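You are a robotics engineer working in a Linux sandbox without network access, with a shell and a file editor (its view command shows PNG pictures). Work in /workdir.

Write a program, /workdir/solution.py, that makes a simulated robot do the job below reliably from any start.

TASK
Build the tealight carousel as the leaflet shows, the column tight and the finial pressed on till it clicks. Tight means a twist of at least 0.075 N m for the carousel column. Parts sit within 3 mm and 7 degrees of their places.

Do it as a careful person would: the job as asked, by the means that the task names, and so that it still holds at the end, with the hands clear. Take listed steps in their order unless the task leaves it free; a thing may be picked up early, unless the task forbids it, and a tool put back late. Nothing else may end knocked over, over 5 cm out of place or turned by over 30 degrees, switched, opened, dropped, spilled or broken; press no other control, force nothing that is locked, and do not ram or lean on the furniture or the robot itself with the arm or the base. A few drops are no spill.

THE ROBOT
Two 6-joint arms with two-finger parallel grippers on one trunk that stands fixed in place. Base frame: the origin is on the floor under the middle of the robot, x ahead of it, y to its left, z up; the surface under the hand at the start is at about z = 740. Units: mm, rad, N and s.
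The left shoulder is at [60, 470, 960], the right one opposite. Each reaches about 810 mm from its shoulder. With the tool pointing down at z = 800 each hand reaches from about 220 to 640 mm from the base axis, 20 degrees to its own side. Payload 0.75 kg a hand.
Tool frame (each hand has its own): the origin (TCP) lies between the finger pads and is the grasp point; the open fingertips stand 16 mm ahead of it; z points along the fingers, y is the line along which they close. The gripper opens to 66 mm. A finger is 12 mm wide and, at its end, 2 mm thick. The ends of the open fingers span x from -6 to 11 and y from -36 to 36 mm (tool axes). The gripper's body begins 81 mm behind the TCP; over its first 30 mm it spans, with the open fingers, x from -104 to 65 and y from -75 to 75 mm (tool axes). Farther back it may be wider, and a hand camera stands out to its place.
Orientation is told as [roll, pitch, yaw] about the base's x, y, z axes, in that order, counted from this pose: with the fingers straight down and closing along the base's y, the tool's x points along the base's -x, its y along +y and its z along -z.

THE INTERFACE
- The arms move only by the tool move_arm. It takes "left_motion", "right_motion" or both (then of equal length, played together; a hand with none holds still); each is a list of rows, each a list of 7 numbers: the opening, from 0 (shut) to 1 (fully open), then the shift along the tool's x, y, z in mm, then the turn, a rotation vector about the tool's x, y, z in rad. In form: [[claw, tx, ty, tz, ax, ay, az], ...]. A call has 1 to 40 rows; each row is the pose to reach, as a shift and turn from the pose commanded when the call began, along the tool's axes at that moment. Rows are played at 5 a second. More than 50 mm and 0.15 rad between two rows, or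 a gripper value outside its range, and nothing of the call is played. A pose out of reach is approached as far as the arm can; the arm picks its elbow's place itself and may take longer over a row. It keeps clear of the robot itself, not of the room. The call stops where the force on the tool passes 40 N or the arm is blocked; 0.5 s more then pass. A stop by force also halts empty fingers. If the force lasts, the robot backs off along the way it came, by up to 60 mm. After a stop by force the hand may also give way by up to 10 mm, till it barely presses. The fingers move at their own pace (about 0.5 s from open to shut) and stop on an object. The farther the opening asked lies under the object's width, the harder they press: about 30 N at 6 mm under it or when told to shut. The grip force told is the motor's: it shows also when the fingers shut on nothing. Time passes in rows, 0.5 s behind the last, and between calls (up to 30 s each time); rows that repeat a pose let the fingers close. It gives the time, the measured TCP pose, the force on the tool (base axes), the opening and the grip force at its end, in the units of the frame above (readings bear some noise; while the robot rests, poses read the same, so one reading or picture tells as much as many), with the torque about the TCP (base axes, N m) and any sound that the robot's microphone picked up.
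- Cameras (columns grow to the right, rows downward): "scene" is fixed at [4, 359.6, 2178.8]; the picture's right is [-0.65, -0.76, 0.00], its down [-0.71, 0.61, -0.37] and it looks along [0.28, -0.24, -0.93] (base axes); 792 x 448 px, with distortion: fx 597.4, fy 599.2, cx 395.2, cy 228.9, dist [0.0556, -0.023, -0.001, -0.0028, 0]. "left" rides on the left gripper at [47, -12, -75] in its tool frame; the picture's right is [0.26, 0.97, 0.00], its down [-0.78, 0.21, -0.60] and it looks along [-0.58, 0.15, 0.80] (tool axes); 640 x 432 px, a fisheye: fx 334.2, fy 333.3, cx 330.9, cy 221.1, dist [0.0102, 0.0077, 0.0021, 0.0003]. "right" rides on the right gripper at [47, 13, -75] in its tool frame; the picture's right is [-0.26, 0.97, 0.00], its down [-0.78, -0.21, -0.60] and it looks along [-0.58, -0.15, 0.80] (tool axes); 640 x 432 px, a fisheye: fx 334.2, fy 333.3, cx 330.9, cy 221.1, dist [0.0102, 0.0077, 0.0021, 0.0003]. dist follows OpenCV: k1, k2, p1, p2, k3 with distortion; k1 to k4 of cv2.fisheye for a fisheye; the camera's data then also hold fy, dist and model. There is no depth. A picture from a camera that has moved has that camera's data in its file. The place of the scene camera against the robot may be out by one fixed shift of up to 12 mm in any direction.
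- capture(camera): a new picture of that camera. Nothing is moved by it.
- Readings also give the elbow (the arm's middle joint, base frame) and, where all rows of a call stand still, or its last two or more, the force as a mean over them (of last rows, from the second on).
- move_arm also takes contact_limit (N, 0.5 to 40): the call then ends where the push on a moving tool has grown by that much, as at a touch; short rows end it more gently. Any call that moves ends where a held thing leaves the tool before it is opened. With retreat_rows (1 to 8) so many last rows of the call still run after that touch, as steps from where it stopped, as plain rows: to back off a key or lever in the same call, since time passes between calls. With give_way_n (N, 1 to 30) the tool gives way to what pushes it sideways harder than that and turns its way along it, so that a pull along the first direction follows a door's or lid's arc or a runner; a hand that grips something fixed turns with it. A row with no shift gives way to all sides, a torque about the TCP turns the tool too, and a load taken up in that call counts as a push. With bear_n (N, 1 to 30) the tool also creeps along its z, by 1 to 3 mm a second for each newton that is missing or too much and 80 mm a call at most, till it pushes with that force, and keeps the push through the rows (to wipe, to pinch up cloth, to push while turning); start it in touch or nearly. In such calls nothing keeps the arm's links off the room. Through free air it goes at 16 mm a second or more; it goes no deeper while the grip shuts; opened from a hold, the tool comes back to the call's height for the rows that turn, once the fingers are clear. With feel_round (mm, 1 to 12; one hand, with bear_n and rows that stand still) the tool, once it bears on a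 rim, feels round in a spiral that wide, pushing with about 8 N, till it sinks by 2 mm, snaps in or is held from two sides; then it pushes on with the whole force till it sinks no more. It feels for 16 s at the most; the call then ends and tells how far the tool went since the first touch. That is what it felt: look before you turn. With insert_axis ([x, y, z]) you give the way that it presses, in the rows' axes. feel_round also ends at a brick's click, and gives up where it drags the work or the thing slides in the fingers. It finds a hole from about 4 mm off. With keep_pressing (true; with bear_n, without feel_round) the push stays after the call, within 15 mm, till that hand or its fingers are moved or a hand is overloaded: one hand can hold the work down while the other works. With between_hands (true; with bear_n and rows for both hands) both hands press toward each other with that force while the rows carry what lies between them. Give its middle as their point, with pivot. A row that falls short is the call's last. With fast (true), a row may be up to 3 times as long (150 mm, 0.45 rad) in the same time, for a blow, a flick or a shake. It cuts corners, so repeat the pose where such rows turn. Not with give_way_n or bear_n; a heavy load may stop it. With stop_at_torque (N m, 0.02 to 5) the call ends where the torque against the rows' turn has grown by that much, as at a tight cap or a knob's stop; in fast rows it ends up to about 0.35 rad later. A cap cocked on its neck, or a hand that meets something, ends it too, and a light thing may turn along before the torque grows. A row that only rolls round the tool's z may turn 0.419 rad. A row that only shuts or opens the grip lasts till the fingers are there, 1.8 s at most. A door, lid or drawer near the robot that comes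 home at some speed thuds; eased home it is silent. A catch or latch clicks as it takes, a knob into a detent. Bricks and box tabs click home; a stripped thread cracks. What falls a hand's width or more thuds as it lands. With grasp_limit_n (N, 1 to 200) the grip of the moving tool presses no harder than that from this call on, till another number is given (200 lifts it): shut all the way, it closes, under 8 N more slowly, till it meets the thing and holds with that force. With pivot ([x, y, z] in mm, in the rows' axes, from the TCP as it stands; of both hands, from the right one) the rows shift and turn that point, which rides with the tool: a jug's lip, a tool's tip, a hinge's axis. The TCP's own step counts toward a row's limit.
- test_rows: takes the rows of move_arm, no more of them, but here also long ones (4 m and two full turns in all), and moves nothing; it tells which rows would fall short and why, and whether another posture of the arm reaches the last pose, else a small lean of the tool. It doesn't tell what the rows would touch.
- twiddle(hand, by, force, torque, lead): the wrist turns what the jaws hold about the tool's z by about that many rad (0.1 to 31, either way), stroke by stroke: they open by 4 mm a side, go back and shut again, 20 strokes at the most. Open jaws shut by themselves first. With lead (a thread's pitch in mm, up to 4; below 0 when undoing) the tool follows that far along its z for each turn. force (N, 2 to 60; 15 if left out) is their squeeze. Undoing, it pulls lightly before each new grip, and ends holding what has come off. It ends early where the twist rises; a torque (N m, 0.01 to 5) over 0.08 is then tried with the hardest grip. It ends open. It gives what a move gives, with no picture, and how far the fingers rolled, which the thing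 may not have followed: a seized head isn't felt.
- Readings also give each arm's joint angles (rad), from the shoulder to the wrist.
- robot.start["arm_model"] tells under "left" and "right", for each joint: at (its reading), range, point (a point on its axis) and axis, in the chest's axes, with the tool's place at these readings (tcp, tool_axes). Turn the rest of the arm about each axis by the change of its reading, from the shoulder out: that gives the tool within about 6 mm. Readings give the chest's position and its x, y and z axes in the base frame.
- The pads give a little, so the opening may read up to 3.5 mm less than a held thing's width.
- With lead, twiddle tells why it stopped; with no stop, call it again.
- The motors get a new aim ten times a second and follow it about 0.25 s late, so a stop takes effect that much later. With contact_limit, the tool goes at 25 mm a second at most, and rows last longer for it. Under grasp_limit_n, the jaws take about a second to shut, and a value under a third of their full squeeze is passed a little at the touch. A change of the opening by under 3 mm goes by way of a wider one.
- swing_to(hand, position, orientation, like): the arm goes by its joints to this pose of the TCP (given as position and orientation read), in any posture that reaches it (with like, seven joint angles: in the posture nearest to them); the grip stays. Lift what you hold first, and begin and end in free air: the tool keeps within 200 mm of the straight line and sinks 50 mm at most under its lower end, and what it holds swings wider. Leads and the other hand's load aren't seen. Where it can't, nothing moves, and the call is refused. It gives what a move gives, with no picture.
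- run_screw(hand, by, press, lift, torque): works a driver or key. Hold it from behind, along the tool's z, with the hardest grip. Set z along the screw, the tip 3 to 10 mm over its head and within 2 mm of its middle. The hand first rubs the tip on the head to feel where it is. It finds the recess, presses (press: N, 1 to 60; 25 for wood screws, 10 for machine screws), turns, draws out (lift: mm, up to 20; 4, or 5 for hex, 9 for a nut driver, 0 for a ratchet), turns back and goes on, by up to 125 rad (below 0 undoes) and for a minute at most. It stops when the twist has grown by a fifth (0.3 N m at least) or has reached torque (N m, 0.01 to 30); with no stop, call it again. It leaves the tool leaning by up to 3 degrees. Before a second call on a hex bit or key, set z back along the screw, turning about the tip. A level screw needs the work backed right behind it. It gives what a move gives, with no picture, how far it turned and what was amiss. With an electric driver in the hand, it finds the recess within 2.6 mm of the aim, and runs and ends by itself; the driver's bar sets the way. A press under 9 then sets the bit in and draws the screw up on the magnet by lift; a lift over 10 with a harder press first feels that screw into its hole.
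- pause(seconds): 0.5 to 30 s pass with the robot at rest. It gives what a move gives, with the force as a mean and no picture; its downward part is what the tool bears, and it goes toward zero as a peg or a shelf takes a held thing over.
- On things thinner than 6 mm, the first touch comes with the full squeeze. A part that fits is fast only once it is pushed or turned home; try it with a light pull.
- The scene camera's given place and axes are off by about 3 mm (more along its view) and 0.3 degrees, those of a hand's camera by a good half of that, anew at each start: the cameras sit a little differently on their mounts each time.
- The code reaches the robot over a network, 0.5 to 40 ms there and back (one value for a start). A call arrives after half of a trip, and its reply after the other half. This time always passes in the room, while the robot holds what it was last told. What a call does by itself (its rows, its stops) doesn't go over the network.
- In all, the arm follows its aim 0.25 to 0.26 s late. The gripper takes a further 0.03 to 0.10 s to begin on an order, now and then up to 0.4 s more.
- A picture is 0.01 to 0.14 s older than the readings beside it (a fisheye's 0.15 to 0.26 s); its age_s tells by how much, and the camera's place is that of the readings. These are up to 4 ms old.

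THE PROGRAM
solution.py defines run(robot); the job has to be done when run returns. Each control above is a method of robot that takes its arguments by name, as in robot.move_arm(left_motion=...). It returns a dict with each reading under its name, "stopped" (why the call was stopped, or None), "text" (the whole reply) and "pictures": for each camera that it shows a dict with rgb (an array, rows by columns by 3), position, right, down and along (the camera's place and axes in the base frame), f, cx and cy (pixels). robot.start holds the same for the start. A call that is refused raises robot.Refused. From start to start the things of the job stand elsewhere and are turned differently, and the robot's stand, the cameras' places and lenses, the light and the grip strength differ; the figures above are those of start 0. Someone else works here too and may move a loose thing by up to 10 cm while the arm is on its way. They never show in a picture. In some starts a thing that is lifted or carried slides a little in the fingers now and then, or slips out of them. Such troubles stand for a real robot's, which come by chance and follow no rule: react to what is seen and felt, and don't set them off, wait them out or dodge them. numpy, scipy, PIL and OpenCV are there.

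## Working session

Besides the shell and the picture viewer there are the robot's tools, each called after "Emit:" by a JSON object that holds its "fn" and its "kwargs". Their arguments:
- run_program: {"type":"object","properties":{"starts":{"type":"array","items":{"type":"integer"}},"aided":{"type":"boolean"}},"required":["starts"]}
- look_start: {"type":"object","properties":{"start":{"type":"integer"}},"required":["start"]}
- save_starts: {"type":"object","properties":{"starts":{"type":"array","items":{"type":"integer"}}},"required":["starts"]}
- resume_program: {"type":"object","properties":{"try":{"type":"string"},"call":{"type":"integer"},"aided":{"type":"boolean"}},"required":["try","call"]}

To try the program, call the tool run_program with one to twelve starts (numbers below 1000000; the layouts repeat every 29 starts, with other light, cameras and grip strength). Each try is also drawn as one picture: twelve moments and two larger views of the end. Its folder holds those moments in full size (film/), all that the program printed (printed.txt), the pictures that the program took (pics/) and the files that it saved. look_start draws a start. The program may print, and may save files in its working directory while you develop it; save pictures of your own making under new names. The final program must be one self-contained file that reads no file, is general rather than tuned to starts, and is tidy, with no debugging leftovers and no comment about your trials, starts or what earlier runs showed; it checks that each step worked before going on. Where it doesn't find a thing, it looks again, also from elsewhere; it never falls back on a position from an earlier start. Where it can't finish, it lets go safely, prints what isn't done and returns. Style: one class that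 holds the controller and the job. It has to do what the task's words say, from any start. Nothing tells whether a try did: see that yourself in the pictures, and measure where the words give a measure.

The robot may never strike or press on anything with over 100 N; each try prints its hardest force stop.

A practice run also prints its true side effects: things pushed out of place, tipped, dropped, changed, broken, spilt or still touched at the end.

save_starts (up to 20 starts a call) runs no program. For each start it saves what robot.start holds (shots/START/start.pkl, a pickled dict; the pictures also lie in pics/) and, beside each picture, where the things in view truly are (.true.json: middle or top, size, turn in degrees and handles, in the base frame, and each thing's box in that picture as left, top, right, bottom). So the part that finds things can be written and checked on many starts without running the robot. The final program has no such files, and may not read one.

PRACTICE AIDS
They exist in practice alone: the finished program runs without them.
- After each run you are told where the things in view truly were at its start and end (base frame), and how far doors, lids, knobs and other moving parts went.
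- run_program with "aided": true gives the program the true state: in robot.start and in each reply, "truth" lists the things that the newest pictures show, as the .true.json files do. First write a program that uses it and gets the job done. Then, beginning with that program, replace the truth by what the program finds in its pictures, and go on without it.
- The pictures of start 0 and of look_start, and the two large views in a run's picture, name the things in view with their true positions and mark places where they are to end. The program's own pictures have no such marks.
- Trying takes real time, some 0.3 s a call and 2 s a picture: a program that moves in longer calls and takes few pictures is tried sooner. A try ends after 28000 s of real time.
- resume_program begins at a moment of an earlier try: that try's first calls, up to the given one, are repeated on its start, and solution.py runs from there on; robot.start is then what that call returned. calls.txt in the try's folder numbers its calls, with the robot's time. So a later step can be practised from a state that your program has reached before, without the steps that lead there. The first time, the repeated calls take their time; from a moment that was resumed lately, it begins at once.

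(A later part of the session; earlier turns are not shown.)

```bash
cd /workdir; cat src/a_head.py src/b1_shapes.py src/b2_parts.py
```

```text
"""Builds the tealight carousel of the leaflet.

All places are in mm in a frame that is parallel to the robot's base frame and
pinned to the cutting mat, whose printed grid tells each hand camera where it
truly is. Poses are 4 x 4 matrices.
"""
import time
from itertools import product
from types import SimpleNamespace as Record

import cv2
import numpy as np
from numpy.linalg import inv as inverse
from scipy.spatial import ConvexHull, cKDTree
from scipy.spatial.transform import Rotation

cv2.setNumThreads(1)

# ------------------------------------------------------------------ the robot
HANDS = ('left', 'right')
SIDE = {'left': 1, 'right': -1}
OTHER = {'left': 'right', 'right': 'left'}
SHOULDER = {h: np.array([60.0, 470.0 * SIDE[h], 960.0]) for h in HANDS}
UPPER_ARM = np.array([60.0, 0.0, 300.0])
FOREARM = 300.0
HAND_LENGTH = 199.7
JOINT_LOW = np.array([-3.05, -1.81, 0.03, -3.05, -1.83, -3.05])
JOINT_HIGH = np.array([3.05, 1.22, 3.10, 3.05, 2.19, 3.05])
FULL_OPENING = 66.0
PICTURE_AGE = .25
DOWN = np.diag([-1.0, 1.0, -1.0])
UP = np.array([0.0, 0.0, 1.0])
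# How far a joint rests from its aim, in rad: a fixed part and a part per N m of weight.
SAG = np.array([[0, -1.2, -4.2, 0, 0.5, 0], [0, -2.67, -1.8, -14.8, -9.5, 0]]) / 1000
STICTION = np.array([[4.0, 0.5, 7.5, 1.8, 2.0, 5.5], [0, 1.75, 0, 0, 0, 0]]) / 1000
# Spread of the unknowns that take an arm's readings to its camera's true pose: joint
# zeros, joint play, bending, the shoulder's shift and tilt, the camera's shift and turn.
ARM_SPREAD = np.r_[.02, .015, .015, .06, .06, .07, [.0012] * 6, .0003, .002, .004, .004,
                   10, 10, 4, .008, .008, [1.0] * 3, [.004] * 3]
PLAY = slice(6, 12)
NIMBLE = [1, 3, 4, 5]
ROLL = np.eye(6)[5]

# ------------------------------------------------------------------- the room
TABLE_Z = 740.0
MAT_Z = 748.0
MAT_HALF = np.array([174.0, 390.0])
GRID = 20.0


class Trouble(Exception):
    """A step that did not work."""


# ------------------------------------------------------------------- geometry
def unit(v):
    v = np.asarray(v, float)
    return v / (np.linalg.norm(v, axis=-1, keepdims=True) + 1e-12)


def rot_x(a):
    c, s = np.cos(a), np.sin(a)
    return np.array([[1, 0, 0], [0, c, -s], [0, s, c]])


def rot_y(a):
    c, s = np.cos(a), np.sin(a)
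    return np.array([[c, 0, s], [0, 1, 0], [-s, 0, c]])


def rot_z(a):
    c, s = np.cos(a), np.sin(a)
    return np.array([[c, -s, 0], [s, c, 0], [0, 0, 1]])


def turn_by(vector):
    return cv2.Rodrigues(np.asarray(vector, float))[0]


def turn_of(matrix):
    return Rotation.from_matrix(matrix).as_rotvec()


def frame(rotation=np.eye(3), place=(0, 0, 0)):
    pose = np.eye(4)
    pose[:3, :3], pose[:3, 3] = rotation, place
    return pose


def shift(x=0.0, y=0.0, z=0.0):
    return frame(place=(x, y, z))


def carry(pose, points):
    return np.asarray(points, float) @ pose[:3, :3].T + pose[:3, 3]


def difference(pose, origin):
    """The shift and turn, in the axes of the room, that take origin to pose."""
    return np.r_[pose[:3, 3] - origin[:3, 3], turn_of(pose[:3, :3] @ origin[:3, :3].T)]


def nudged(pose, step):
    return frame(turn_by(step[3:]) @ pose[:3, :3], pose[:3, 3] + step[:3])


def is_level(pose):
    return pose[2, 2] > .99999


def yaw_of(pose):
    return np.arctan2(pose[1, 0], pose[0, 0])


def wrap(value, period=2 * np.pi):
    return (value + period / 2) % period - period / 2


def axes_from(right, down, along):
    u, _, vt = np.linalg.svd(np.array([right, down, along], float).T)
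    return u @ vt


MOUNT = {h: frame(axes_from([.256 * s, .9667, 0], [-.7762, .2056 * s, -.5962],
                            [-.5763, .1527 * s, .8028]), [47.1, -12.55 * s, -75.7 + .5 * s])
         for h, s in SIDE.items()}


def arm_chain(hand, q):
    """The tool's pose, and a point on each joint's axis and that axis, at joint angles q."""
    waist = rot_z(q[0])
    upper = waist @ rot_y(q[1])
    fore = upper @ rot_y(q[2])
    rolled = fore @ rot_z(q[3])
    tool = rolled @ rot_y(q[4]) @ rot_z(q[5])
    shoulder = SHOULDER[hand]
    elbow = shoulder + upper @ UPPER_ARM
    wrist = elbow + fore[:, 2] * FOREARM
    return (frame(tool, wrist + tool[:, 2] * HAND_LENGTH),
            np.array([shoulder, shoulder, elbow, elbow, wrist, wrist]),
            np.array([UP, upper[:, 1], fore[:, 1], fore[:, 2], rolled[:, 1], tool[:, 2]]))


def arm_pose(hand, q):
    return arm_chain(hand, q)[0]


def arm_joints(hand, pose, near=None):
    """Joint angles for a tool pose, None out of reach; the wrist is bent as in near."""
    wrist = pose[:3, 3] - pose[:3, 2] * HAND_LENGTH - SHOULDER[hand]
    upper, crank = np.linalg.norm(UPPER_ARM), np.arctan2(UPPER_ARM[0], UPPER_ARM[2])
    cosine = (wrist @ wrist - upper ** 2 - FOREARM ** 2) / (2 * upper * FOREARM)
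    if abs(cosine) > 1:
        return None
    bend = np.arccos(cosine)
    waist = np.arctan2(wrist[1], wrist[0])
    lift = (np.arctan2(np.hypot(wrist[0], wrist[1]), wrist[2]) - crank
            - np.arctan2(FOREARM * np.sin(bend), upper + FOREARM * cosine))
    m = (rot_z(waist) @ rot_y(lift + bend + crank)).T @ pose[:3, :3]
    options = [np.array([waist, lift, bend + crank, np.arctan2(s * m[1, 2], s * m[0, 2]),
                         s * np.arccos(np.clip(m[2, 2], -1, 1)),
                         np.arctan2(s * m[2, 1], -s * m[2, 0])]) for s in (1, -1)]
    if near is None:
        return options[0]
    best = min(options, key=lambda q: abs(wrap(q[3] - near[3])))
    return near + wrap(best - near)


def weight_torques(hand, q):
    """Roughly what the arm's own weight asks of each joint, in N m."""
    tool, points, axes = arm_chain(hand, q)
    centres = np.array([(points[0] + points[2]) / 2, (points[2] + points[4]) / 2,
                        points[4] + 80 * tool[:3, 2]])
    mass = np.array([[.8, .6, .9]] * 2 + [[0, .6, .9]] * 2 + [[0, 0, .9], [0, 0, 0]])
    lever = mass @ centres - mass.sum(1)[:, None] * points
    return (lever[:, 0] * axes[:, 1] - lever[:, 1] * axes[:, 0]) * 9.81e-3


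def camera_pose(hand, q, errors):
    """Where a hand's camera truly is at the joint readings q, given the arm's errors."""
    bent = q + errors[:6] + errors[PLAY]
    bent[1:5] += errors[12:16] * weight_torques(hand, q)[1:5]
    pose = arm_pose(hand, bent) @ shift(*errors[21:24]) @ MOUNT[hand]
    tilt = turn_by([errors[19], errors[20], 0])
    return frame(tilt @ pose[:3, :3] @ turn_by(errors[24:27]),
                 SHOULDER[hand] + errors[16:19] + tilt @ (pose[:3, 3] - SHOULDER[hand]))


# -------------------------------------------------------------------- cameras
def project(view, points):
    """Pixels of points of the room."""
    return through_lens(view, (np.asarray(points, float) - view.pose[:3, 3]) @ view.pose[:3, :3])


def through_lens(view, local):
    """Pixels of points given in the camera's axes."""
    x, y, z, k = local[..., 0], local[..., 1], local[..., 2], view.dist.tolist()
    if view.fisheye:
        radius = np.hypot(x, y) + 1e-9
        angle = np.arctan2(radius, z)
        square = angle * angle
        scale = angle * (1 + square * (k[0] + square * (k[1] + square * (k[2] + square * k[3]))))
        flat = np.stack([x, y], -1) * (scale / radius)[..., None]
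    else:
        x, y = x / z, y / z
        square = x * x + y * y
        scale = 1 + square * (k[0] + square * (k[1] + square * k[4]))
        flat = np.stack([x * scale + 2 * k[2] * x * y + k[3] * (square + 2 * x * x),
                         y * scale + 2 * k[3] * x * y + k[2] * (square + 2 * y * y)], -1)
    return flat * view.focal.astype(flat.dtype) + view.centre.astype(flat.dtype)


def camera_rays(view, pixels):
    """Unit rays through pixels, in the camera's axes."""
    flat, k = (np.asarray(pixels, float) - view.centre) / view.focal, view.dist
    if not view.fisheye:
        flat = cv2.undistortPoints(flat.reshape(-1, 1, 2), np.eye(3), k).reshape(flat.shape)
        return unit(np.concatenate([flat, np.ones_like(flat[..., :1])], -1))
    angle = seen = np.linalg.norm(flat, axis=-1, keepdims=True) + 1e-9
    for _ in range(4):
        square = angle * angle
        angle = seen / (1 + square * (k[0] + square * (k[1] + square * (k[2] + square * k[3]))))
    return np.concatenate([flat * np.sin(angle) / seen, np.cos(angle)], -1)


def on_level(view, pixels, z):
    """Where the rays through pixels meet the height z."""
    rays = camera_rays(view, pixels) @ view.pose[:3, :3].T
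    return view.pose[:3, 3] + rays * (z - view.pose[2, 3]) / np.minimum(rays[..., 2:], -1e-3)


def make_view(picture):
    return Record(rgb=picture['rgb'], screens=[],
                  dist=np.array(picture['dist'], float),
                  fisheye=picture['model'] == 'fisheye',
                  focal=np.array([picture['f'], picture['fy']]),
                  centre=np.array([picture['cx'], picture['cy']]),
                  pose=frame(axes_from(picture['right'], picture['down'], picture['along']),
                             picture['position']))


def mat_pixels(rgb):
    red, green, blue = cv2.split(cv2.GaussianBlur(rgb.astype(np.float32), (0, 0), 1.0))
    return ((green > red * 1.12 + 2) & (blue > red * 1.1 + 1) & (green > blue * .85)
            & (blue > green * .8) & (green > 25))


def grid_points(view):
    """Pixels on the mat's printed lines, with each line's normal and strength."""
    mask = cv2.morphologyEx(mat_pixels(view.rgb).astype(np.uint8), cv2.MORPH_CLOSE, np.ones((3, 3)))
    mask = cv2.erode(mask, np.ones((9, 9))) > 0
    if mask.sum() < 2000:
        return np.zeros((0, 2)), np.zeros((0, 2)), np.zeros(0)
    light = cv2.GaussianBlur(np.log(view.rgb.sum(2, dtype=np.float32) + 20), (0, 0), 1.3)
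    dx, dy = cv2.Sobel(light, -1, 1, 0, ksize=1) / 2, cv2.Sobel(light, -1, 0, 1, ksize=1) / 2
    xx, yy = cv2.Sobel(light, -1, 2, 0, ksize=1), cv2.Sobel(light, -1, 0, 2, ksize=1)
    xy = cv2.Sobel(dx, -1, 0, 1, ksize=1) / 2
    ridge = np.maximum(np.hypot((xx - yy) / 2, xy) - (xx + yy) / 2, 0)
    angle = .5 * np.arctan2(cv2.GaussianBlur(-2 * xy * ridge, (0, 0), 1.5),
                            cv2.GaussianBlur((yy - xx) * ridge, (0, 0), 1.5))
    nx, ny = np.cos(angle), np.sin(angle)
    curve = xx * nx * nx + 2 * xy * nx * ny + yy * ny * ny
    offset = -(dx * nx + dy * ny) / np.minimum(curve, -1e-6)
    noise = np.median(np.abs(xx + yy)[mask]) + 1e-5
    keep = (mask & (curve < -max(2 * noise, .002))
            & (np.abs(offset * nx) <= .5) & (np.abs(offset * ny) <= .5))
    rows, columns = np.nonzero(keep)
    normals = np.c_[nx[keep], ny[keep]]
    return np.c_[columns, rows] + normals * offset[keep][:, None], normals, -curve[keep] / noise


def pose_from_grid(view, mat, rough):
    """The camera's pose by the mat's grid, in the cell nearest to view.pose, with its
    covariance; None where too little of the grid shows. rough: view.pose may be far off."""
    pixels, normals, strength = grid_points(view)
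    if len(pixels) < 250:
        return None
    rays = camera_rays(view, pixels)
    planes = unit(np.cross(rays, camera_rays(view, pixels + normals[:, ::-1] * [-1, 1])))
    rotation, place = view.pose[:3, :3], view.pose[:3, 3].copy()
    for scale in (.15, .12, .08, .05, .04, .03, .03) if rough else ():
        normal = planes @ rotation.T
        line = np.eye(3)[np.abs(normal[:, :2]).argmin(1)]
        miss, slope = (normal * line).sum(1), np.cross(normal, line)
        weighted = slope.T * np.minimum(strength, 8) / (1 + (miss / scale) ** 2) ** 2
        rotation = turn_by(-np.linalg.solve(weighted @ slope + 5 * np.eye(3), weighted @ miss)) @ rotation
    normal = np.abs(planes @ rotation.T)[:, :2]
    keep = (normal.min(1) < .2) & (rays @ rotation[2] < -.3)
    if keep.sum() < 250:
        return None
    rays, across = rays[keep], normal[keep].argmax(1)
    index = np.arange(len(rays))
    ray = rays @ rotation.T
    heights = place[2] - MAT_Z + (np.arange(-20, 20, .5) if rough else np.arange(-3, 3.1, .5))
    waves = np.exp(2j * np.pi / GRID * np.outer(heights, ray[index, across] / -ray[:, 2]))
    sums = waves @ (np.eye(2)[across] * (np.minimum(strength[keep], 8) * ray[:, 2] ** 2)[:, None])
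    best = np.abs(sums).sum(1).argmax()
    place += np.r_[wrap(mat - np.angle(sums[best]) * GRID / (2 * np.pi) - place[:2], GRID),
                   MAT_Z + heights[best] - place[2]]
    for scale in (6, 4, 3, 2, 1.5, 1, .7, .7):
        ray = rays @ rotation.T
        reach = ray * ((MAT_Z - place[2]) / ray[:, 2:])
        gradient = np.eye(3)[across]
        gradient[:, 2] = -ray[index, across] / ray[:, 2]
        per_mm = view.focal[0] / np.linalg.norm(reach, axis=1) / np.linalg.norm(gradient, axis=1)
        miss = wrap((place + reach)[index, across] - mat[across], GRID) * per_mm
        slope = np.c_[gradient, np.cross(reach, gradient)] * per_mm[:, None]
        weighted = slope.T / (1 + (miss / scale) ** 2) ** 2
        information = weighted @ slope + np.diag([1e-3] * 3 + [10] * 3)
        step = -np.linalg.solve(information, weighted @ miss)
        place, rotation = place + step[:3], turn_by(step[3:]) @ rotation
    if np.mean(np.abs(miss) < .7) < .7:
        return None
    place[:2] = view.pose[:2, 3] + wrap(place[:2] - view.pose[:2, 3], GRID)
    return frame(rotation, place), np.linalg.inv(information)


def cell_from_outline(views, mat):
    """The whole cells by which the views have to move for the mat's outline to fit them."""
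    steps = GRID * np.array([(i, j) for i in range(-2, 3) for j in range(-2, 3)])
    wrong = .5 * np.linalg.norm(steps, axis=1)
    for view in views:
        teal = cv2.erode(mat_pixels(view.rgb).astype(np.uint8), np.ones((3, 3)))[::3, ::3] > 0
        rgb = view.rgb[::3, ::3].astype(float)
        white = (rgb.min(2) > 1.3 * np.median(rgb[teal][:, 1])) & (rgb.min(2) > .8 * rgb.max(2))
        inner, outer = (on_level(view, np.argwhere(m)[:, ::-1] * 3, MAT_Z)[:, :2] - mat for m in (teal, white))
        wrong += [(np.abs(inner + s) > MAT_HALF).any(1).sum() + (np.abs(outer + s) < MAT_HALF).all(1).sum()
                  for s in steps]
    return steps[wrong.argmin()]


# --------------------------------------------------------------------- shapes
TONES = np.array([[.233, 1, .35], [.233, -1, .35], [.233, 0, -.7]])


def ring(radius, z, sides, phase=0.0, centre=(0, 0)):
    angles = phase + np.arange(sides) * 2 * np.pi / sides
    return np.c_[centre[0] + radius * np.cos(angles), centre[1] + radius * np.sin(angles), np.full(sides, z)]


def lathe(profile, sides=24, phase=0.0, centre=(0, 0)):
    """The corners of a turned body, from pairs of radius and height."""
    return np.vstack([ring(r, z, sides, phase, centre) for r, z in profile])


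def box(xs, ys, zs):
    return np.array([(x, y, z) for x in xs for y in ys for z in zs], float)


def make_shape(solids, rims=(), spacing=2.0):
    """A thing made of convex solids, each its corners and its colour, and of the rims of
    holes in its upper faces. Holds points along its edges and over its skin."""
    planes, edges, skin = [], [], []
    for number, (corners, colour) in enumerate(solids):
        hull = ConvexHull(corners)
        planes.append(np.unique(hull.equations.round(5), axis=0))
        for face, neighbours in enumerate(hull.neighbors):
            a, b, c = corners[hull.simplices[face]]
            normal = hull.equations[face, :3]
            for other in neighbours[neighbours > face]:
                if normal @ hull.equations[other, :3] < .9999:
                    ends = corners[np.intersect1d(hull.simplices[face], hull.simplices[other])]
                    edges.append((*ends, normal, hull.equations[other, :3], number))
            skin.append((a, b, c, normal, [number, colour, np.linalg.norm(np.cross(b - a, c - a)) / 2]))
    for rim in rims:
        edges += [(a, b, UP, UP, -1) for a, b in zip(rim, np.roll(rim, -1, 0))]
    start, end, first, second, owner = map(np.array, zip(*edges))
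    counts = np.maximum(np.round(np.linalg.norm(end - start, axis=1) / spacing), 1).astype(int)
    edge = np.repeat(np.arange(len(counts)), counts)
    share = np.concatenate([(np.arange(n) + .5) / n for n in counts])[:, None]
    shape = Record(planes=planes, corners=np.vstack([c for c, _ in solids]),
                   points=start[edge] + (end - start)[edge] * share, along=unit(end - start)[edge],
                   first=first[edge], second=second[edge], owner=owner[edge])
    shape.sharp = ((shape.first * shape.second).sum(1) < .6) | (shape.owner < 0)
    a, b, c, normal, facts = map(np.array, zip(*skin))
    area = np.cumsum(facts[:, 2])
    count = int(min(area[-1] / 4, 1500))
    face = np.searchsorted(area, (np.arange(count) + .5) * area[-1] / count)
    u, v = (np.arange(count)[:, None] * [.7548777, .5698403] % 1).T[:, :, None]
    u, v = np.where(u + v > 1, 1 - u, u), np.where(u + v > 1, 1 - v, v)
    points = a[face] + (b - a)[face] * u + (c - a)[face] * v
    outside = depth_inside(shape, points + .2 * normal[face]) < 0
    shape.skin, shape.normals = points[outside], normal[face][outside]
    shape.colours, shape.patch = facts[face, 1][outside].astype(int), area[-1] / count
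    shape.hull = np.vstack([shape.points[shape.sharp], shape.skin[::2]])
    shape.middle = (shape.corners.min(0) + shape.corners.max(0)) / 2
    shape.radius = np.linalg.norm(shape.corners - shape.middle, axis=1).max()
    return shape


def depth_inside(shape, points):
    """How deep points, in the shape's own frame, lie in it; below 0 outside."""
    return -np.min([(p[:, :3] @ points.T + p[:, 3:]).max(0) for p in shape.planes], axis=0)


def hidden_by(shape, eye, points, margin=-.15):
    """Which points the shape, grown by margin, hides from the eye (all in its own frame)."""
    hidden = np.zeros(len(points), bool)
    for planes in shape.planes:
        at_eye = planes[:, :3] @ eye[:, None] + planes[:, 3:] - margin
        rate = planes[:, :3] @ (points - eye).T
        crossing = -at_eye / np.where(np.abs(rate) < 1e-9, 1e-9, rate)
        hidden |= np.where(rate < 0, crossing, 0).max(0, initial=0) < np.where(rate >= 0, crossing, 1).min(0, initial=1)
    return hidden


def in_sight(view, points, screens=()):
    """Which points of the room the view shows, given screens: pairs of shape and pose."""
    pixels = project(view, points)
    eye = view.pose[:3, 3]
    shown = ((pixels > 4) & (pixels < np.array(view.rgb.shape[1::-1]) - 5)).all(1)
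    shown &= (points - eye) @ view.pose[:3, 2] > 5
    for shape, pose in list(screens) + view.screens:
        back = inverse(pose)
        centre = carry(pose, shape.middle) - eye
        rays = points - eye
        share = np.clip(rays @ centre / (rays * rays).sum(1), 0, 1)
        near = shown & (np.linalg.norm(rays * share[:, None] - centre, axis=1) < shape.radius + 2)
        if near.any():
            shown[near] = ~hidden_by(shape, carry(back, eye), carry(back, points[near]), .7)
    return shown


def visible_edges(view, shape, pose, screens=()):
    """Indices of the shape's edge points that the view shows as outline or crease."""
    eye = carry(inverse(pose), view.pose[:3, 3])
    towards = eye - shape.points
    first, second = (towards * shape.first).sum(1) > 0, (towards * shape.second).sum(1) > 0
    index = np.flatnonzero((first != second) | (first & shape.sharp))
    lifted = shape.points[index] + .3 * unit(shape.first[index] + shape.second[index])
    index = index[~hidden_by(shape, eye, lifted)]
    return index[in_sight(view, carry(pose, shape.points[index]), screens)]


def sample(image, pixels):
    flat = pixels.reshape(-1, pixels.shape[-2], 2).astype(np.float32)
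    values = cv2.remap(image, flat[..., 0], flat[..., 1], cv2.INTER_LINEAR, borderMode=cv2.BORDER_REPLICATE)
    return values.reshape(pixels.shape[:-1] + image.shape[2:])


def edge_frames(view, points, along):
    """The pixels of points on edges, the edges' normals in the picture, and by how many
    pixels an edge moves along its normal for each mm that its point moves."""
    pixels = project(view, points + np.vstack([np.zeros(3), .1 * np.eye(3)])[:, None])
    moves = (pixels[1:] - pixels[0]) * 10
    normal = unit(np.einsum('ank,na->nk', moves, along))[:, ::-1] * [-1, 1]
    return pixels[0], normal, np.einsum('ank,nk->na', moves, normal)


def match_edges(view, points, along, reach):
    """Looks up to reach pixels to either side of model edges for edges in the picture. Gives
    how far off they lie, how clear they are, and how that offset grows as the points move."""
    pixels, normal, slope = edge_frames(view, points, along)
    tangent = normal[:, ::-1] * [1, -1]
    steps = np.arange(-reach - 2, reach + 2.1, .5)
    across = pixels[:, None] + normal[:, None] * steps[:, None]
    colour = sum(sample(view.rgb, across + tangent[:, None] * d) @ TONES for d in (-1.2, 0, 1.2)) / 3
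    change = np.linalg.norm(colour[:, 6:] + colour[:, 5:-1] - colour[:, 1:-5] - colour[:, :-6], axis=2) / 2
    offsets, inner = steps[4:-4], change[:, 1:-1]
    peaks = (inner >= change[:, :-2]) & (inner > change[:, 2:])
    best = (peaks * np.minimum(inner, 1.5 * np.sqrt(10 * inner)) * np.exp(-(offsets / reach) ** 2)).argmax(1)
    rows = np.arange(len(points))
    before, at, after = (change[rows, best + i] for i in range(3))
    fine = np.clip(.5 * (before - after) / np.minimum(before - 2 * at + after, -1e-6), -.5, .5)
    clarity = peaks[rows, best] * np.clip((at - 3) / 12, 0, 1)
    return offsets[best] + .5 * fine, clarity, slope


def fit_edges(views, shape, pose, spread, reaches=(6, 4, 3, 2, 2), screens=(), hinge=None):
    """Moves a pose till the shape's edges lie on those of the views. spread tells how far it may
    shift and turn in the frame hinge, or else in its own. Gives the pose, the share of the edges
    that were found, and the number that were looked for."""
    anchor = hinge = pose if hinge is None else hinge
    hinged, axes = inverse(hinge) @ pose, np.kron(np.eye(2), hinge[:3, :3])
    stiffness = axes @ np.diag(1 / np.square(spread)) @ axes.T
    agreement, total = 0.0, 0
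    for reach in reaches:
        found = []
        for view in views:
            index = visible_edges(view, shape, pose, screens)
            if len(index):
                points = carry(pose, shape.points[index])
                offset, clarity, slope = match_edges(view, points, shape.along[index] @ pose[:3, :3].T, reach)
                found.append(np.c_[slope, np.cross(points - hinge[:3, 3], slope), offset, clarity])
        if not found:
            return pose, 0.0, 0
        found = np.vstack(found)
        slopes, offset, clarity = found[:, :6], found[:, 6], found[:, 7]
        drift, step = difference(hinge, anchor), np.zeros(6)
        for scale in (reach, reach / 2, reach / 3, reach / 3):
            weighted = slopes.T * clarity / (1 + ((offset - slopes @ step) / scale) ** 2) ** 2 * .5
            step = np.linalg.solve(weighted @ slopes + stiffness, weighted @ offset - stiffness @ drift)
        hinge = nudged(hinge, step)
        pose, total = hinge @ hinged, len(offset)
        agreement = np.mean(np.minimum(2 * clarity, 1) * (np.abs(offset - slopes @ step) < 1))
    return pose, agreement, total


# ---------------------------------------------------------- the kit and the hand
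ANY, WOOD, PINK, RED, YELLOW, MINT, GREY, BRASS, TEAL, WHITE, GLARE = range(11)
BASE_TOP, RING_TOP, STUD_TOP = 22.0, 27.0, 33.0
RINGS = ring(64, BASE_TOP, 4, np.pi / 4)
DECK_HOLES = ring(27, 12, 3)
HUB_HOLES = ring(19, 20, 6)
DECK_SEAT, SHAFT_TOP, PIN_TOP = 44.0, 90.0, 120.0


def prism(across_flats, height, sides):
    radius = across_flats / 2 / np.cos(np.pi / sides)
    return lathe([(radius, 0), (radius, height)], sides, np.pi / sides)


def square_hole(centre, yaw, side):
    return ring(side / 2 ** .5, centre[2], 4, yaw + np.pi / 4, centre)


BLADE = carry(frame(rot_x(.49), [0, 0, 7]), [(x, side * y, z) for side in (-1, 1) for z in (-.7, .7)
                                             for x, y in ((28, 8), (74, 25), (82, 22), (86, 10))])
SHAPES = {
    'base': make_shape(
        [(lathe([(90, 0), (90, 19), (87, BASE_TOP)], 48), WOOD), (lathe([(3.8, BASE_TOP), (3.8, 32.5)], 12), ANY)],
        [ring(21.8, RING_TOP, 32, 0, centre) for centre in RINGS], 3),
    'tealight': make_shape([(lathe([(18.9, 0), (18.9, 15.5)], 32), YELLOW)]),
    'column': make_shape([(prism(25, 41.3, 8), GREY), (lathe([(7, 41), (7, SHAFT_TOP)]), GREY),
                          (lathe([(2.45, SHAFT_TOP), (2.45, 118.6), (1.5, 119.6)], 12), ANY)]),
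    'deck': make_shape([(prism(73.8, 12, 6), MINT), (lathe([(12.4, 12), (12.4, 26)]), MINT)],
                       [ring(3.5, 12, 12, 0, centre) for centre in DECK_HOLES] + [ring(7.6, 26, 16)]),
    'tulip': make_shape([(lathe([(2, 0), (2.95, 1), (2.95, 9)], 12), ANY), (lathe([(5.9, 9), (7.5, 20.8)]), RED),
                         (lathe([(1.7, 20.8), (1.7, 27)], 8), ANY),
                         (lathe([(5.8, 27), (7.3, 32), (5.1, 38.7)]), RED)], spacing=1.5),
    'hub': make_shape([(prism(53.9, 20, 6), WOOD)],
                      [square_hole(centre, k * np.pi / 3, 7.6) for k, centre in enumerate(HUB_HOLES)]
                      + [ring(4, 20, 16)]),
    'vane': make_shape([(box((-4.9, 41.8), (-3.35, 3.35), (0, 12.8)), WOOD),
                        (np.vstack([box((-3.4, 3.4), (-3.35, 3.35), (-12.8, 0)),
                                    box((-2.6, 2.6), (-2.6, 2.6), (-13.9,))]), WOOD), (BLADE, PINK)]),
    'finial': make_shape([(lathe([(8.4, 0), (8.4, 21), (5.2, 25.7), (.8, 28.5)]), BRASS)], spacing=1.5),
    'vane rack': make_shape([(box((-10, 10), (-75, 75), (0, 18)), WOOD)]
                            + [(box((10, 41), (y - 3.5, y + 3.5), (0, 18)), WOOD) for y in (-60, 0, 60)], spacing=3),
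    'tulip rack': make_shape([(box((-11, 11), (-64, 64), (0, 12)), WOOD)], spacing=3),
}

KIT = {'base': 1, 'tealight': 4, 'column': 1, 'deck': 1, 'tulip': 3, 'hub': 1, 'vane': 6, 'finial': 1}
# The radius and the height of the parts' flat tops, on which a thing may come to lie.
TOPS = {'base': (88, BASE_TOP), 'tealight': (18, 15.5), 'deck': (37, 12)}
RACKS = (('vane rack', -90, 255), ('vane rack', -90, -255), ('tulip rack', 115, -290))
# The leaflet on its stand, and the wooden things drawn in its lower row.
LEAFLET = make_shape([(np.vstack([box((0, 150), (-210, 210), (0,)), box((150,), (-210, 210), (260,))]), ANY)], spacing=6)
FIGURES = make_shape([(carry(frame(rot_y(-np.pi / 3)), lathe([(r, -1), (r, 0)], 12, 0, (x, y))), WOOD)
                      for x, y, r in ((73, 161, 17), (38, 81, 20), (50, 0, 11), (55, -81, 21), (68, -161, 24))])

# The finger on the tool's +y side, as it is when the hand is shut.
FINGER = np.vstack([box((-1.5, 9), (0, 2.3), (16,)), box((-23, 18), (3, 20), (-26,)),
                    box((-33, 28), (3, 33), (-48,)), box((-27, 20), (3, 33), (-72,))])
# The stretches of its outline that its own camera sees against the room.
FINGER_OUTLINE = np.array([[(-.95, .04, 16), (-15.6, 3.96, -26)], [(8.83, 2.34, 16), (17.4, 19.8, -26)],
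                           [(-.95, .04, 16), (8.83, .04, 16)]])
FINGERS = {side: make_shape([(FINGER * [1, side, 1], ANY)]) for side in (1, -1)}
```

```bash
cd /workdir; cat src/b3_sight.py src/b3x_colour.py src/b4_reach.py
```

```text
# ---------------------------------------------------------------------- sight
def mount_from_fingers(views, hand):
    """Where a camera truly sits on its hand, by the outline of the dark fingers in its views."""
    share = ((np.arange(20) + .7) / 20.4)[:, None, None]
    stretch = FINGER_OUTLINE[:, 1] - FINGER_OUTLINE[:, 0]
    outline = (FINGER_OUTLINE[:, 0] + stretch * share).reshape(-1, 3)
    along = np.tile(unit(stretch), (len(share), 1))
    offset = np.zeros(3)
    for reach in (20, 15, 10, 6, 4, 3, 3):
        information, pull = np.eye(3) / 4, -offset / 4
        for view, side in ((view, side) for view in views for side in (1, -1)):
            camera = Record(**{**vars(view), 'pose': shift(*offset) @ MOUNT[hand]})
            points = (outline + [0, view.width / 2, 0]) * [1, side, 1]
            pixels, normal, slope = edge_frames(camera, points, along * [1, side, 1])
            inside = project(camera, [3, side * (view.width / 2 + 3), 5])
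            outward = np.sign(((pixels - inside) * normal).sum(1))[:, None]
            steps = np.arange(-reach - 3, reach + 3.1, .5)
            light = 10 + sample(view.rgb.max(2).astype(np.float32),
                                pixels[:, None] + (normal * outward)[:, None] * steps[:, None])
            start = (np.log(light[:, 6:-2] / light[:, 2:-6]) / np.sqrt(light[:, 2:-6])).argmax(1)
            rise = np.take_along_axis(light, start[:, None] + np.arange(9), 1)
            bright = np.clip((rise - rise[:, :1]) / (rise[:, 8:] - rise[:, :1] + 1e-3), 0, 1).sum(1)
            miss = steps[start + 8] - (bright - .5) / 2
            weighted = (-slope * outward).T * (np.clip(2 * np.log(rise[:, 8] / rise[:, 0]), 0, 1)
                                               / (1 + (2 * miss / reach) ** 2) ** 2)
            information, pull = information - weighted @ (slope * outward), pull + weighted @ miss
        offset = offset + np.linalg.solve(information, pull)
    return shift(*offset) @ MOUNT[hand]


MAT_COLOUR = np.array([70, 112, 111], np.float32)


def log_colours(smooth, gain):
    """The logarithms of red and blue against green, and green. An overexposed channel
    counts as much as the brightest one."""
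    balanced = smooth * gain
    brightest = np.maximum.reduce(cv2.split(balanced))[..., None]
    red, green, blue = cv2.split(np.log(np.where(smooth > 249, brightest, balanced) + 4))
    return red - green, blue - green, np.exp(green)


def label_colours(view, mat, gain):
    """Names each pixel's colour, after balancing by mat and table. Gives that balance; the
    given one serves where too little of the mat shows."""
    smooth = cv2.GaussianBlur(view.rgb.astype(np.float32), (0, 0), .6)
    teal = mat_pixels(view.rgb)[::3, ::3]
    few = smooth[::3, ::3]
    if teal.sum() > 600:
        gain = MAT_COLOUR / np.median(few[teal], axis=0)
        red, blue, green = log_colours(few, gain)
        table = (np.hypot(red, blue) < .07) & (green > 160) & (few[..., 1:].max(2) < 248)
        if table.sum() > 500:
            gain = gain * np.exp(-np.array([np.median(red[table]), 0, np.median(blue[table])], np.float32))
    red, blue, green = log_colours(smooth, gain)
    pixels = np.mgrid[:smooth.shape[0]:4, :smooth.shape[1]:4].T[..., ::-1] + 1.5
    outside = (np.abs(on_level(view, pixels, MAT_Z)[..., :2] - mat) - MAT_HALF).max(-1).T
    over_mat = cv2.resize(outside, smooth.shape[1::-1]) < -1.5
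    glare = np.where(smooth[..., 0] > 249, .5, 1)
    view.labels = np.select(
        [np.minimum.reduce(cv2.split(smooth)) > 247,
         green * np.exp(np.maximum(red, 0)) < 45, (red > .45) & (blue > -.3),
         (blue < -.55 * glare - .6 * red) & (green > 135), blue < -.5 - .8 * red, (red < -.27) & (blue > -.12),
         (red > .04) & (blue < -.12), green < 85, (red > .07 * glare) & (blue > .015), (red < -.1) & (blue < -.08),
         (red > -.03) & (blue < -.1), red < -.2, over_mat | (green < .85 * cv2.dilate(green, np.ones((41, 41))))],
        [GLARE, ANY, RED, YELLOW, BRASS, TEAL, WOOD, ANY, PINK, MINT, WOOD, TEAL, GREY], WHITE).astype(np.uint8)
    return gain


def match_table():
    """How well a colour of a part (row) agrees with the colour of a pixel (column)."""
    table = np.full((11, 11), -.6, np.float32)
    table[:, [TEAL, WHITE, GLARE]] = -1
    np.fill_diagonal(table, 1)
    for part, pixel, value in ((PINK, WOOD, 0), (WOOD, PINK, 0), (PINK, GREY, 0), (PINK, WHITE, -.3), (PINK, GLARE, .3),
                               (WOOD, BRASS, .5), (WOOD, GLARE, -.3), (YELLOW, BRASS, .5), (YELLOW, WOOD, 0),
                               (BRASS, YELLOW, .6), (BRASS, WOOD, .4), (GREY, WHITE, .1), (GREY, GLARE, 0), (GREY, WOOD, 0),
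                               (RED, PINK, .3), (RED, WOOD, 0)):
        table[part, pixel] = value
    table[ANY] = table[:, ANY] = 0
    return table


MATCH = match_table()


def labels_at(view, local):
    """The colours that a view has at points given in its camera's axes."""
    pixels = (through_lens(view, local) + .5).astype(np.int32)
    x, y = pixels[..., 0], pixels[..., 1]
    rows, columns = view.labels.shape
    return view.labels[y.clip(0, rows - 1), x.clip(0, columns - 1)] * ((x >= 0) & (x < columns) & (y >= 0) & (y < rows))


def colour_scores(views, shape, poses, count=160):
    """For each of many poses: the area of the shape that has the right colour in the views less
    what has a wrong one, and the area that could be judged, both in square mm."""
    coloured = np.flatnonzero(shape.colours)
    index = coloured[np.unique(np.linspace(0, len(coloured) - 1, count).astype(int))]
    points, normals = shape.skin[index].astype(np.float32), shape.normals[index].astype(np.float32)
    score, judged = np.zeros(len(poses)), np.zeros(len(poses))
    for view in views:
        local = (inverse(view.pose) @ poses).astype(np.float32)
        turned = local[:, :3, :3].transpose(0, 2, 1)
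        toward = -np.einsum('nij,nj->ni', turned, unit(local[:, :3, :3] @ shape.middle + local[:, :3, 3]))
        facing = np.maximum(toward @ normals.T, 0)
        labels = labels_at(view, points @ turned + local[:, None, :3, 3])
        score += (facing * MATCH[shape.colours[index], labels]).sum(1)
        judged += (facing * (labels > 0)).sum(1)
    area = shape.patch * len(coloured) / len(index)
    return score * area, judged * area


def judge(kind, pose, views, screens, spread, reaches=(6, 4, 3, 2, 2), hinge=None):
    """Fits a part's edges from a rough pose. Gives the part with the trust in it, 0 to 1."""
    shape = SHAPES[kind]
    pose, agreement, count = fit_edges(views, shape, pose, spread, reaches, screens, hinge)
    skin, normals, colours = (values[shape.colours > 0][::2] for values in (shape.skin, shape.normals, shape.colours))
    score = judged = 0.0
    for view in views:
        eye, points = carry(inverse(pose), view.pose[:3, 3]), carry(pose, skin)
        labels = labels_at(view, carry(inverse(view.pose), points))
        area = 2 * shape.patch * np.maximum((unit(eye - skin) * normals).sum(1), 0) * (labels > 0)
        area *= in_sight(view, points, screens) & ~hidden_by(shape, eye, skin + .3 * normals)
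        score, judged = score + area @ MATCH[colours, labels], judged + area.sum()
    share = max(score, 0) / (judged + 12 * shape.radius ** .5)
    return Record(kind=kind, pose=pose, hand=None, fitted=False, count=count, agreement=agreement, share=share,
                  trust=np.sqrt(agreement * share * count / (count + 8)))


def without(views, screens):
    """Copies of views in which the pixels of known shapes have no colour."""
    copies = [Record(**{**vars(view), 'labels': view.labels.copy()}) for view in views]
    for view in copies:
        for shape, pose in screens:
            points = carry(pose, shape.points)
            if ((points[::8] - view.pose[:3, 3]) @ view.pose[:3, 2]).min() > 15:
                pixels = project(view, points).round().astype(np.int32)
                for solid in range(len(shape.planes)):
                    outline = cv2.convexHull(pixels[shape.owner == solid])
                    cv2.fillConvexPoly(view.labels, outline, ANY)
                    cv2.polylines(view.labels, [outline], True, ANY, 2)
    return copies


def about(pivot, rotations, places):
    """Poses with these rotations that put a part's point pivot at these places."""
    poses = np.tile(np.eye(4), (len(rotations), 1, 1))
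    poses[:, :3, :3], poses[:, :3, 3] = rotations, places - rotations @ pivot
    return poses


def climb(merit, shape, pose, spread, rounds=6, axes=np.eye(3)):
    """Shakes a pose by spread (shift and turn along axes), ever less, and keeps to where its
    merit is highest. Gives the pose and that merit."""
    chance = np.random.default_rng(0)
    for _ in range(rounds):
        steps = (chance.normal(size=(100, 2, 3)) * np.reshape(spread, (2, 3)) @ axes.T).reshape(-1, 6)
        steps[0] = 0
        for _ in range(2):
            poses = about(shape.middle, Rotation.from_rotvec(steps[:, 3:]).as_matrix() @ pose[:3, :3],
                          carry(pose, shape.middle) + steps[:, :3])
            merits = merit(poses)
            best = np.argsort(-merits)
            steps = np.array([steps[best[0]], steps[best[:4]].mean(0), steps[best[:10]].mean(0)])
        pose, spread = poses[best[0]], np.multiply(spread, .7)
    return pose, merits[best[0]]


def orientations(rolls, pitches, yaws):
    return Rotation.from_euler('xyz', [(a, b, c) for a in rolls for b in pitches for c in yaws], True).as_matrix()


# For each kind: the colour that marks it, a point amid that colour, the heights over the ground
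# and the breadth at which it is looked for, and the ways in which it stands or lies.
ROUND = np.arange(0, 360, 15)
MARKS = {
    'base': (WOOD, (0, 0, 22), (22,), 45, orientations([0], [0], [0])),
    'tealight': (YELLOW, (0, 0, 15), (15,), 9, orientations([0], [0], [0])),
    'deck': (MINT, (0, 0, 12), (12,), 18, orientations([0], [0], range(0, 60, 10))),
    'hub': (WOOD, (0, 0, 18), (18,), 13, orientations([0], [0], range(0, 60, 10))),
    'tulip': (RED, (0, 0, 28), (28, 8), 4, orientations([0], [0], [0])),
    'column': (GREY, (0, 0, 25), (25, 12), 7, orientations([0], [0], [0])),
    'finial': (BRASS, (0, 0, 14), (14, 8), 4, orientations([0], [0], [0])),
    'vane': (PINK, (62, 0, 7), (5, 14, 24), 8, orientations(ROUND, (-24, -12, 0, 14, 30), range(0, 360, 12))),
}
FALLEN = np.vstack([orientations([180], [0], (0, 30)), orientations([0], [90], ROUND)])
# The turn after which a part looks the same again, and in how many steps that is tried.
SYMMETRY = {'base': (np.pi / 2, 10), 'deck': (2 * np.pi / 3, 6), 'hub': (np.pi / 3, 3), 'column': (np.pi / 4, 3)}
# How far a fit may shift and turn a part: one that lies anyhow, and one that stands level.
FREE = np.array([3, 3, 3, .1, .1, .1])
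LEVEL = np.array([3, 3, .01, 1e-4, 1e-4, .1])
ON_AXIS = np.array([.6, .6, .1, 1e-4, 1e-4, .1])
SEATED = np.array([.7, .7, 3, .06, .06, .1])
HELD = np.array([1.5, .3, 1.5, .015, .05, .015])
# The trust that a fit needs to count at all, and to need no second look.
TRUST, SURE = .42, .6
# The changes that take a vane to poses that look much like its own: turned over, rolled, shifted.
MISTAKES = np.array([shift(x=x, z=6.6) @ frame(rot_x(roll)) @ shift(z=-6.6)
                     for x, roll in ((0, np.pi), (0, 0), (0, .45), (0, -.45), (6, 0), (-6, 0))])
# The tool's orientations for a picture, and the point between the fingers that it is aimed by.
VIEWING = orientations([0], range(-15, 60, 15), ROUND) @ DOWN
SIGHT = np.array([6.0, 0.0, 16.0])
# The places, from the mat's middle, that the left camera surveys; the right one mirrors them.
SURVEY = ((100, 300), (90, 90), (-20, 180), (40, 450), (-110, 400), (-130, 200), (-90, 30))


# ------------------------------------------------------------- grasps and room
TIP = np.array([3.9, 0.0, 16.0])
HAND_BODY = {h: make_shape([
    (box((-32, 20), (-79, 79), (-102, -71)), ANY),
    (np.vstack([box((34, 67), (-12.5 * s - 16, -12.5 * s + 16), (-98, -64)),
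                box((15,), (-10, 10), (-125, -105))]), ANY),
    (np.vstack([box((-104, -60), (-33, 33), (-83,)), box((-128, -40), (-33, 33), (-110, -147))]), ANY),
    (box((-48, 26), (-40, 40), (-235, -100)), ANY)], spacing=8) for h, s in SIDE.items()}
ARM_RADIUS = 45.0
APPROACH = 45.0
PARKED = {h: frame(DOWN, [290, 450 * s, 1000]) for h, s in SIDE.items()}
SHOULDER_STEP = np.eye(6)[1]
SIDE_STEPS = np.array([[.07, -.02, 0, 0, 0, 0], [-.07, -.02, 0, 0, 0, 0], [0, 0, -.15, 0, 0, 0], [0, -.12, .15, 0, 0, 0]])
STAND = np.array([(x, y, 848) for x in range(108, 190, 20) for y in range(-560, 561, 14)])
RELAY_COST = 6.0
CAMERA_LEAN = .44


def turns(count):
    return np.array([frame(rot_z(2 * np.pi * k / count)) for k in range(count)])


def hand_parts(hand, tool, width):
    """The shapes of a hand, each with its pose."""
    return ([(FINGERS[side], tool @ shift(y=side * width / 2)) for side in (1, -1)]
            + [(HAND_BODY[hand], tool)])


def finger_room(points, width):
    """How far points, in the tool's frame, keep from the fingers at this opening."""
    folded = np.array([points[:, 0], np.abs(points[:, 1]) - width / 2, points[:, 2]]).T
    return -depth_inside(FINGERS[1], folded).max(initial=-99)


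def hand_room(hand, tool, width, points):
    """How far the hand keeps from points of the room; its body has to keep 5 mm more."""
    x, y, z = local = tool[:3, :3].T @ points.T - (tool[:3, 3] @ tool[:3, :3])[:, None]
    by_fingers = (np.abs(x) < 60) & (np.abs(y) < width / 2 + 60) & (np.abs(z + 15) < 65)
    by_body = (np.abs(x + 30) < 130) & (np.abs(y) < 110) & (np.abs(z + 150) < 120)
    return min(finger_room(local[:, by_fingers].T, width),
               -depth_inside(HAND_BODY[hand], local[:, by_body].T).max(initial=-99) - 5)


def pinches(kind, centre, closing, depth, width, downward=(0, 0, -1), fitting=0.0, cost=0.0, slim=0.0):
    """The grasps that close along one axis of a part, from all round that axis, with the
    fingertips reaching depth past centre. Those within the angle fitting of downward can
    put the part in its place. slim is the cost of seeing it end-on, which hides how far it slides."""
    shape, found = SHAPES[kind], []
    for lean in np.radians(np.arange(-180, 180, 12)):
        y = unit(closing)
        z = turn_by(y * lean) @ unit(downward)
        rotation = np.c_[np.cross(y, z), y, z]
        pose = frame(rotation, centre + z * depth - rotation @ TIP)
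        local = carry(inverse(pose), shape.skin)
        if finger_room(local, width) > -.6 and depth_inside(HAND_BODY['left'], local).max() < -8:
            between = local[(np.abs(local[:, 0]) < 20) & (np.abs(local[:, 1]) < width / 2 + 8), 2]
            end_on = np.exp(-((lean - CAMERA_LEAN) / .35) ** 2)
            found.append(Record(pose=pose, held=pose, width=width, least=width - 4, lean=lean, fits=abs(lean) < fitting,
                                cost=cost + slim * end_on, approach=max(APPROACH, TIP[2] + 14 - between.min())))
    return found


def bar_pinches(x, roll):
    """The grasps across a vane's bar at x that close at the angle roll to its narrow way. A
    slight roll does not last: the vane turns in the fingers till they hold its flats."""
    closing = rot_x(roll) @ Y
    found = pinches('vane', (x, 0, 6.4), closing, 2.5, np.abs(closing) @ [0, 6.7, 12.8], rot_x(roll) @ UP,
                    cost=3 * abs(np.sin(2 * roll)))
    for grasp in found:
        grasp.least = 3.0
        if abs(closing[1]) > .6:
            grasp.held = shift(z=6.4) @ frame(rot_x(-wrap(roll, np.pi))) @ shift(z=-6.4) @ grasp.pose
    return found


X, Y = np.eye(3)[:2]
# For each kind: its grasps, and the turns about its axis that give further ones.
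GRASPS = {
    'base': (pinches('base', (0, 0, 30), Y, 4, 7.6, fitting=1.0), turns(24)),
    'tealight': (pinches('tealight', (0, 0, 12), Y, 4, 37.8, fitting=.9), turns(24)),
    'column': (pinches('column', (0, 0, 62), Y, 5, 14, fitting=1.3), turns(24)),
    'deck': (pinches('deck', (0, 0, 21), Y, 5, 24.8, fitting=.9), turns(24)),
    'tulip': (pinches('tulip', (0, 0, 21), Y, 5, 15, fitting=1.3, slim=5), turns(24)),
    'hub': (pinches('hub', (0, 0, 13), X, 6, 53.9, fitting=.9)
            + pinches('hub', (0, 0, 7), X, -10, 53.9, fitting=.9, cost=6), turns(6)),
    'finial': (pinches('finial', (0, 0, 19), Y, 3, 16.8, fitting=1.3, slim=3), turns(24)),
    'vane': (pinches('vane', (10, 0, 8), Y, 4.5, 6.7, fitting=.7)
             + pinches('vane', (10, 0, 8), -Y, 4.5, 6.7, fitting=.7)
             + pinches('vane', (0, 0, -8), X, 3.5, 6.8, UP) + pinches('vane', (0, 0, -8), -X, 3.5, 6.8, UP)
             + [grasp for x, roll in ((18, 30), (18, 60), (18, 90), (25, 110), (25, 120), (18, 150))
                for side in (0, 180) for grasp in bar_pinches(x, np.radians(roll + side))], turns(1)),
}


# The grasp from straight above on two flats of the column's foot, to screw it on.
SPANNER = Record(pose=frame(DOWN, [0, 0, 48]), width=25.0, least=21.0, approach=APPROACH)
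SPIRAL = np.vstack([np.zeros(3), ring(1, 0, 3), ring(1.7, 0, 3, np.pi)])
STROKE, TWIST = 1.5 * np.pi, .15


def seats(host, places, entry, point=0, slack=2.3, force=4, spins=24, over=0):
    """A kind's places on its host. The part comes from over mm above its place, and its point
    meets the host entry mm above it. It is pressed with force, and is in when it lacks slack."""
    return Record(host=host, places=np.array(places), spins=turns(spins), entry=entry, over=max(over, entry),
                  point=(0, 0, point), slack=slack, force=force)


SEATS = {
    'tealight': seats('base', [shift(*centre) for centre in RINGS], 5, slack=2.9),
    'column': seats('base', [shift(z=BASE_TOP)], 11, slack=8),
    'deck': seats('column', [shift(z=DECK_SEAT)], SHAFT_TOP - DECK_SEAT, over=PIN_TOP - DECK_SEAT),
    'tulip': seats('deck', [shift(*(centre - 9 * UP)) for centre in DECK_HOLES], 9),
    'hub': seats('column', [shift(z=SHAFT_TOP)], PIN_TOP - SHAFT_TOP),
    'vane': seats('hub', turns(6) @ shift(*HUB_HOLES[0]), 14, point=-14, spins=1),
    'finial': seats('column', [shift(z=SHAFT_TOP + 20)], 10, force=20),
}
ROTORS = ('deck', 'hub')
# How near to the carousel's axis a loose part is hard to get at once more is built.
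CROWDED = {**{kind: 90 for kind in KIT}, 'vane': 190}


def resting(kind, rotation):
    """The pose in which a part, so turned, touches the level z = 0 with its middle over the origin."""
    pose = about(SHAPES[kind].middle, rotation[None], np.zeros(3))[0]
    return shift(z=-carry(pose, SHAPES[kind].corners)[:, 2].min()) @ pose


def lying(kind, *angles):
    return [resting(kind, orientations([roll], [pitch], [0])[0]) for roll, pitch in angles]


# The poses in which a part may come to rest, the most useful first, each with those from which it
# tips into that pose. A vane lies on its blade, on a side or on its back.
RESTS = {kind: [lying(kind, (0, 0))] for kind in KIT}
RESTS.update({kind: [lying(kind, (0, 0)), lying(kind, (0, pitch))]
              for kind, pitch in (('tulip', 88), ('finial', 90), ('column', 90))})
RESTS['vane'] = [lying('vane', (-32, 11.3), (-43, 4), (-15, 3), (0, 3), (12, 8), (-36, 36), (-36, 48), (-36, 60)),
                 lying('vane', (-87, -13), (-103, -13), (-117, -13)), lying('vane', (165, 0), (180, 0)),
                 lying('vane', (138, 0)), lying('vane', (93, -13))]
YAWS, FALLS = turns(12), (0, 7, 14, 21, 28)
NOTHING = np.zeros((0, 3))


def near(points, pose, radius):
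    return points[np.linalg.norm(points - pose[:3, 3], axis=1) < radius]


def tightness(room):
    """The cost of passing something with only that much room."""
    return 10 * np.exp(-max(room, -10) / 2.2) + np.exp(-room / 8) + 20 * max(.5 - room, 0)


def postures(hand, poses, zeros):
    """Joint readings for many tool poses at once, given the errors of the joints' zeros, and
    how awkward each posture is; inf out of reach."""
    wrist = poses[:, :3, 3] - poses[:, :3, 2] * HAND_LENGTH - SHOULDER[hand]
    upper, crank = np.linalg.norm(UPPER_ARM), np.arctan2(UPPER_ARM[0], UPPER_ARM[2])
    cosine = ((wrist * wrist).sum(1) - upper ** 2 - FOREARM ** 2) / (2 * upper * FOREARM)
    bend = np.arccos(np.clip(cosine, -1, 1))
    waist = np.arctan2(wrist[:, 1], wrist[:, 0])
    lift = (np.arctan2(np.hypot(wrist[:, 0], wrist[:, 1]), wrist[:, 2]) - crank
            - np.arctan2(FOREARM * np.sin(bend), upper + FOREARM * np.cos(bend)))
    m = Rotation.from_euler('ZY', np.c_[waist, lift + bend + crank]).inv().as_matrix() @ poses[:, :3, :3]
    q = np.c_[waist, lift, bend + crank, np.arctan2(m[:, 1, 2], m[:, 0, 2]),
              np.arccos(np.clip(m[:, 2, 2], -1, 1)), np.arctan2(m[:, 2, 1], -m[:, 2, 0])] - zeros
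    slack = np.minimum(q - EASY_LOW, EASY_HIGH - q)
    awkward = 3 * np.exp(-np.maximum(slack, 0) / .15).sum(1) + .05 * q[:, 5] ** 2 + .15 * q[:, 3] ** 2
    awkward += 4 * np.exp(-np.maximum(slack[:, 2], 0) / .25) * (q[:, 2] < 1.6)
    return q, np.where(slack.min(1) > 0, awkward, np.inf)


EASY_LOW = np.array([-1.9, -1.4, .5, -2.4, .22, -2.8])
EASY_HIGH = np.array([1.9, 1.17, 2.8, 2.4, 2.1, 2.8])
```

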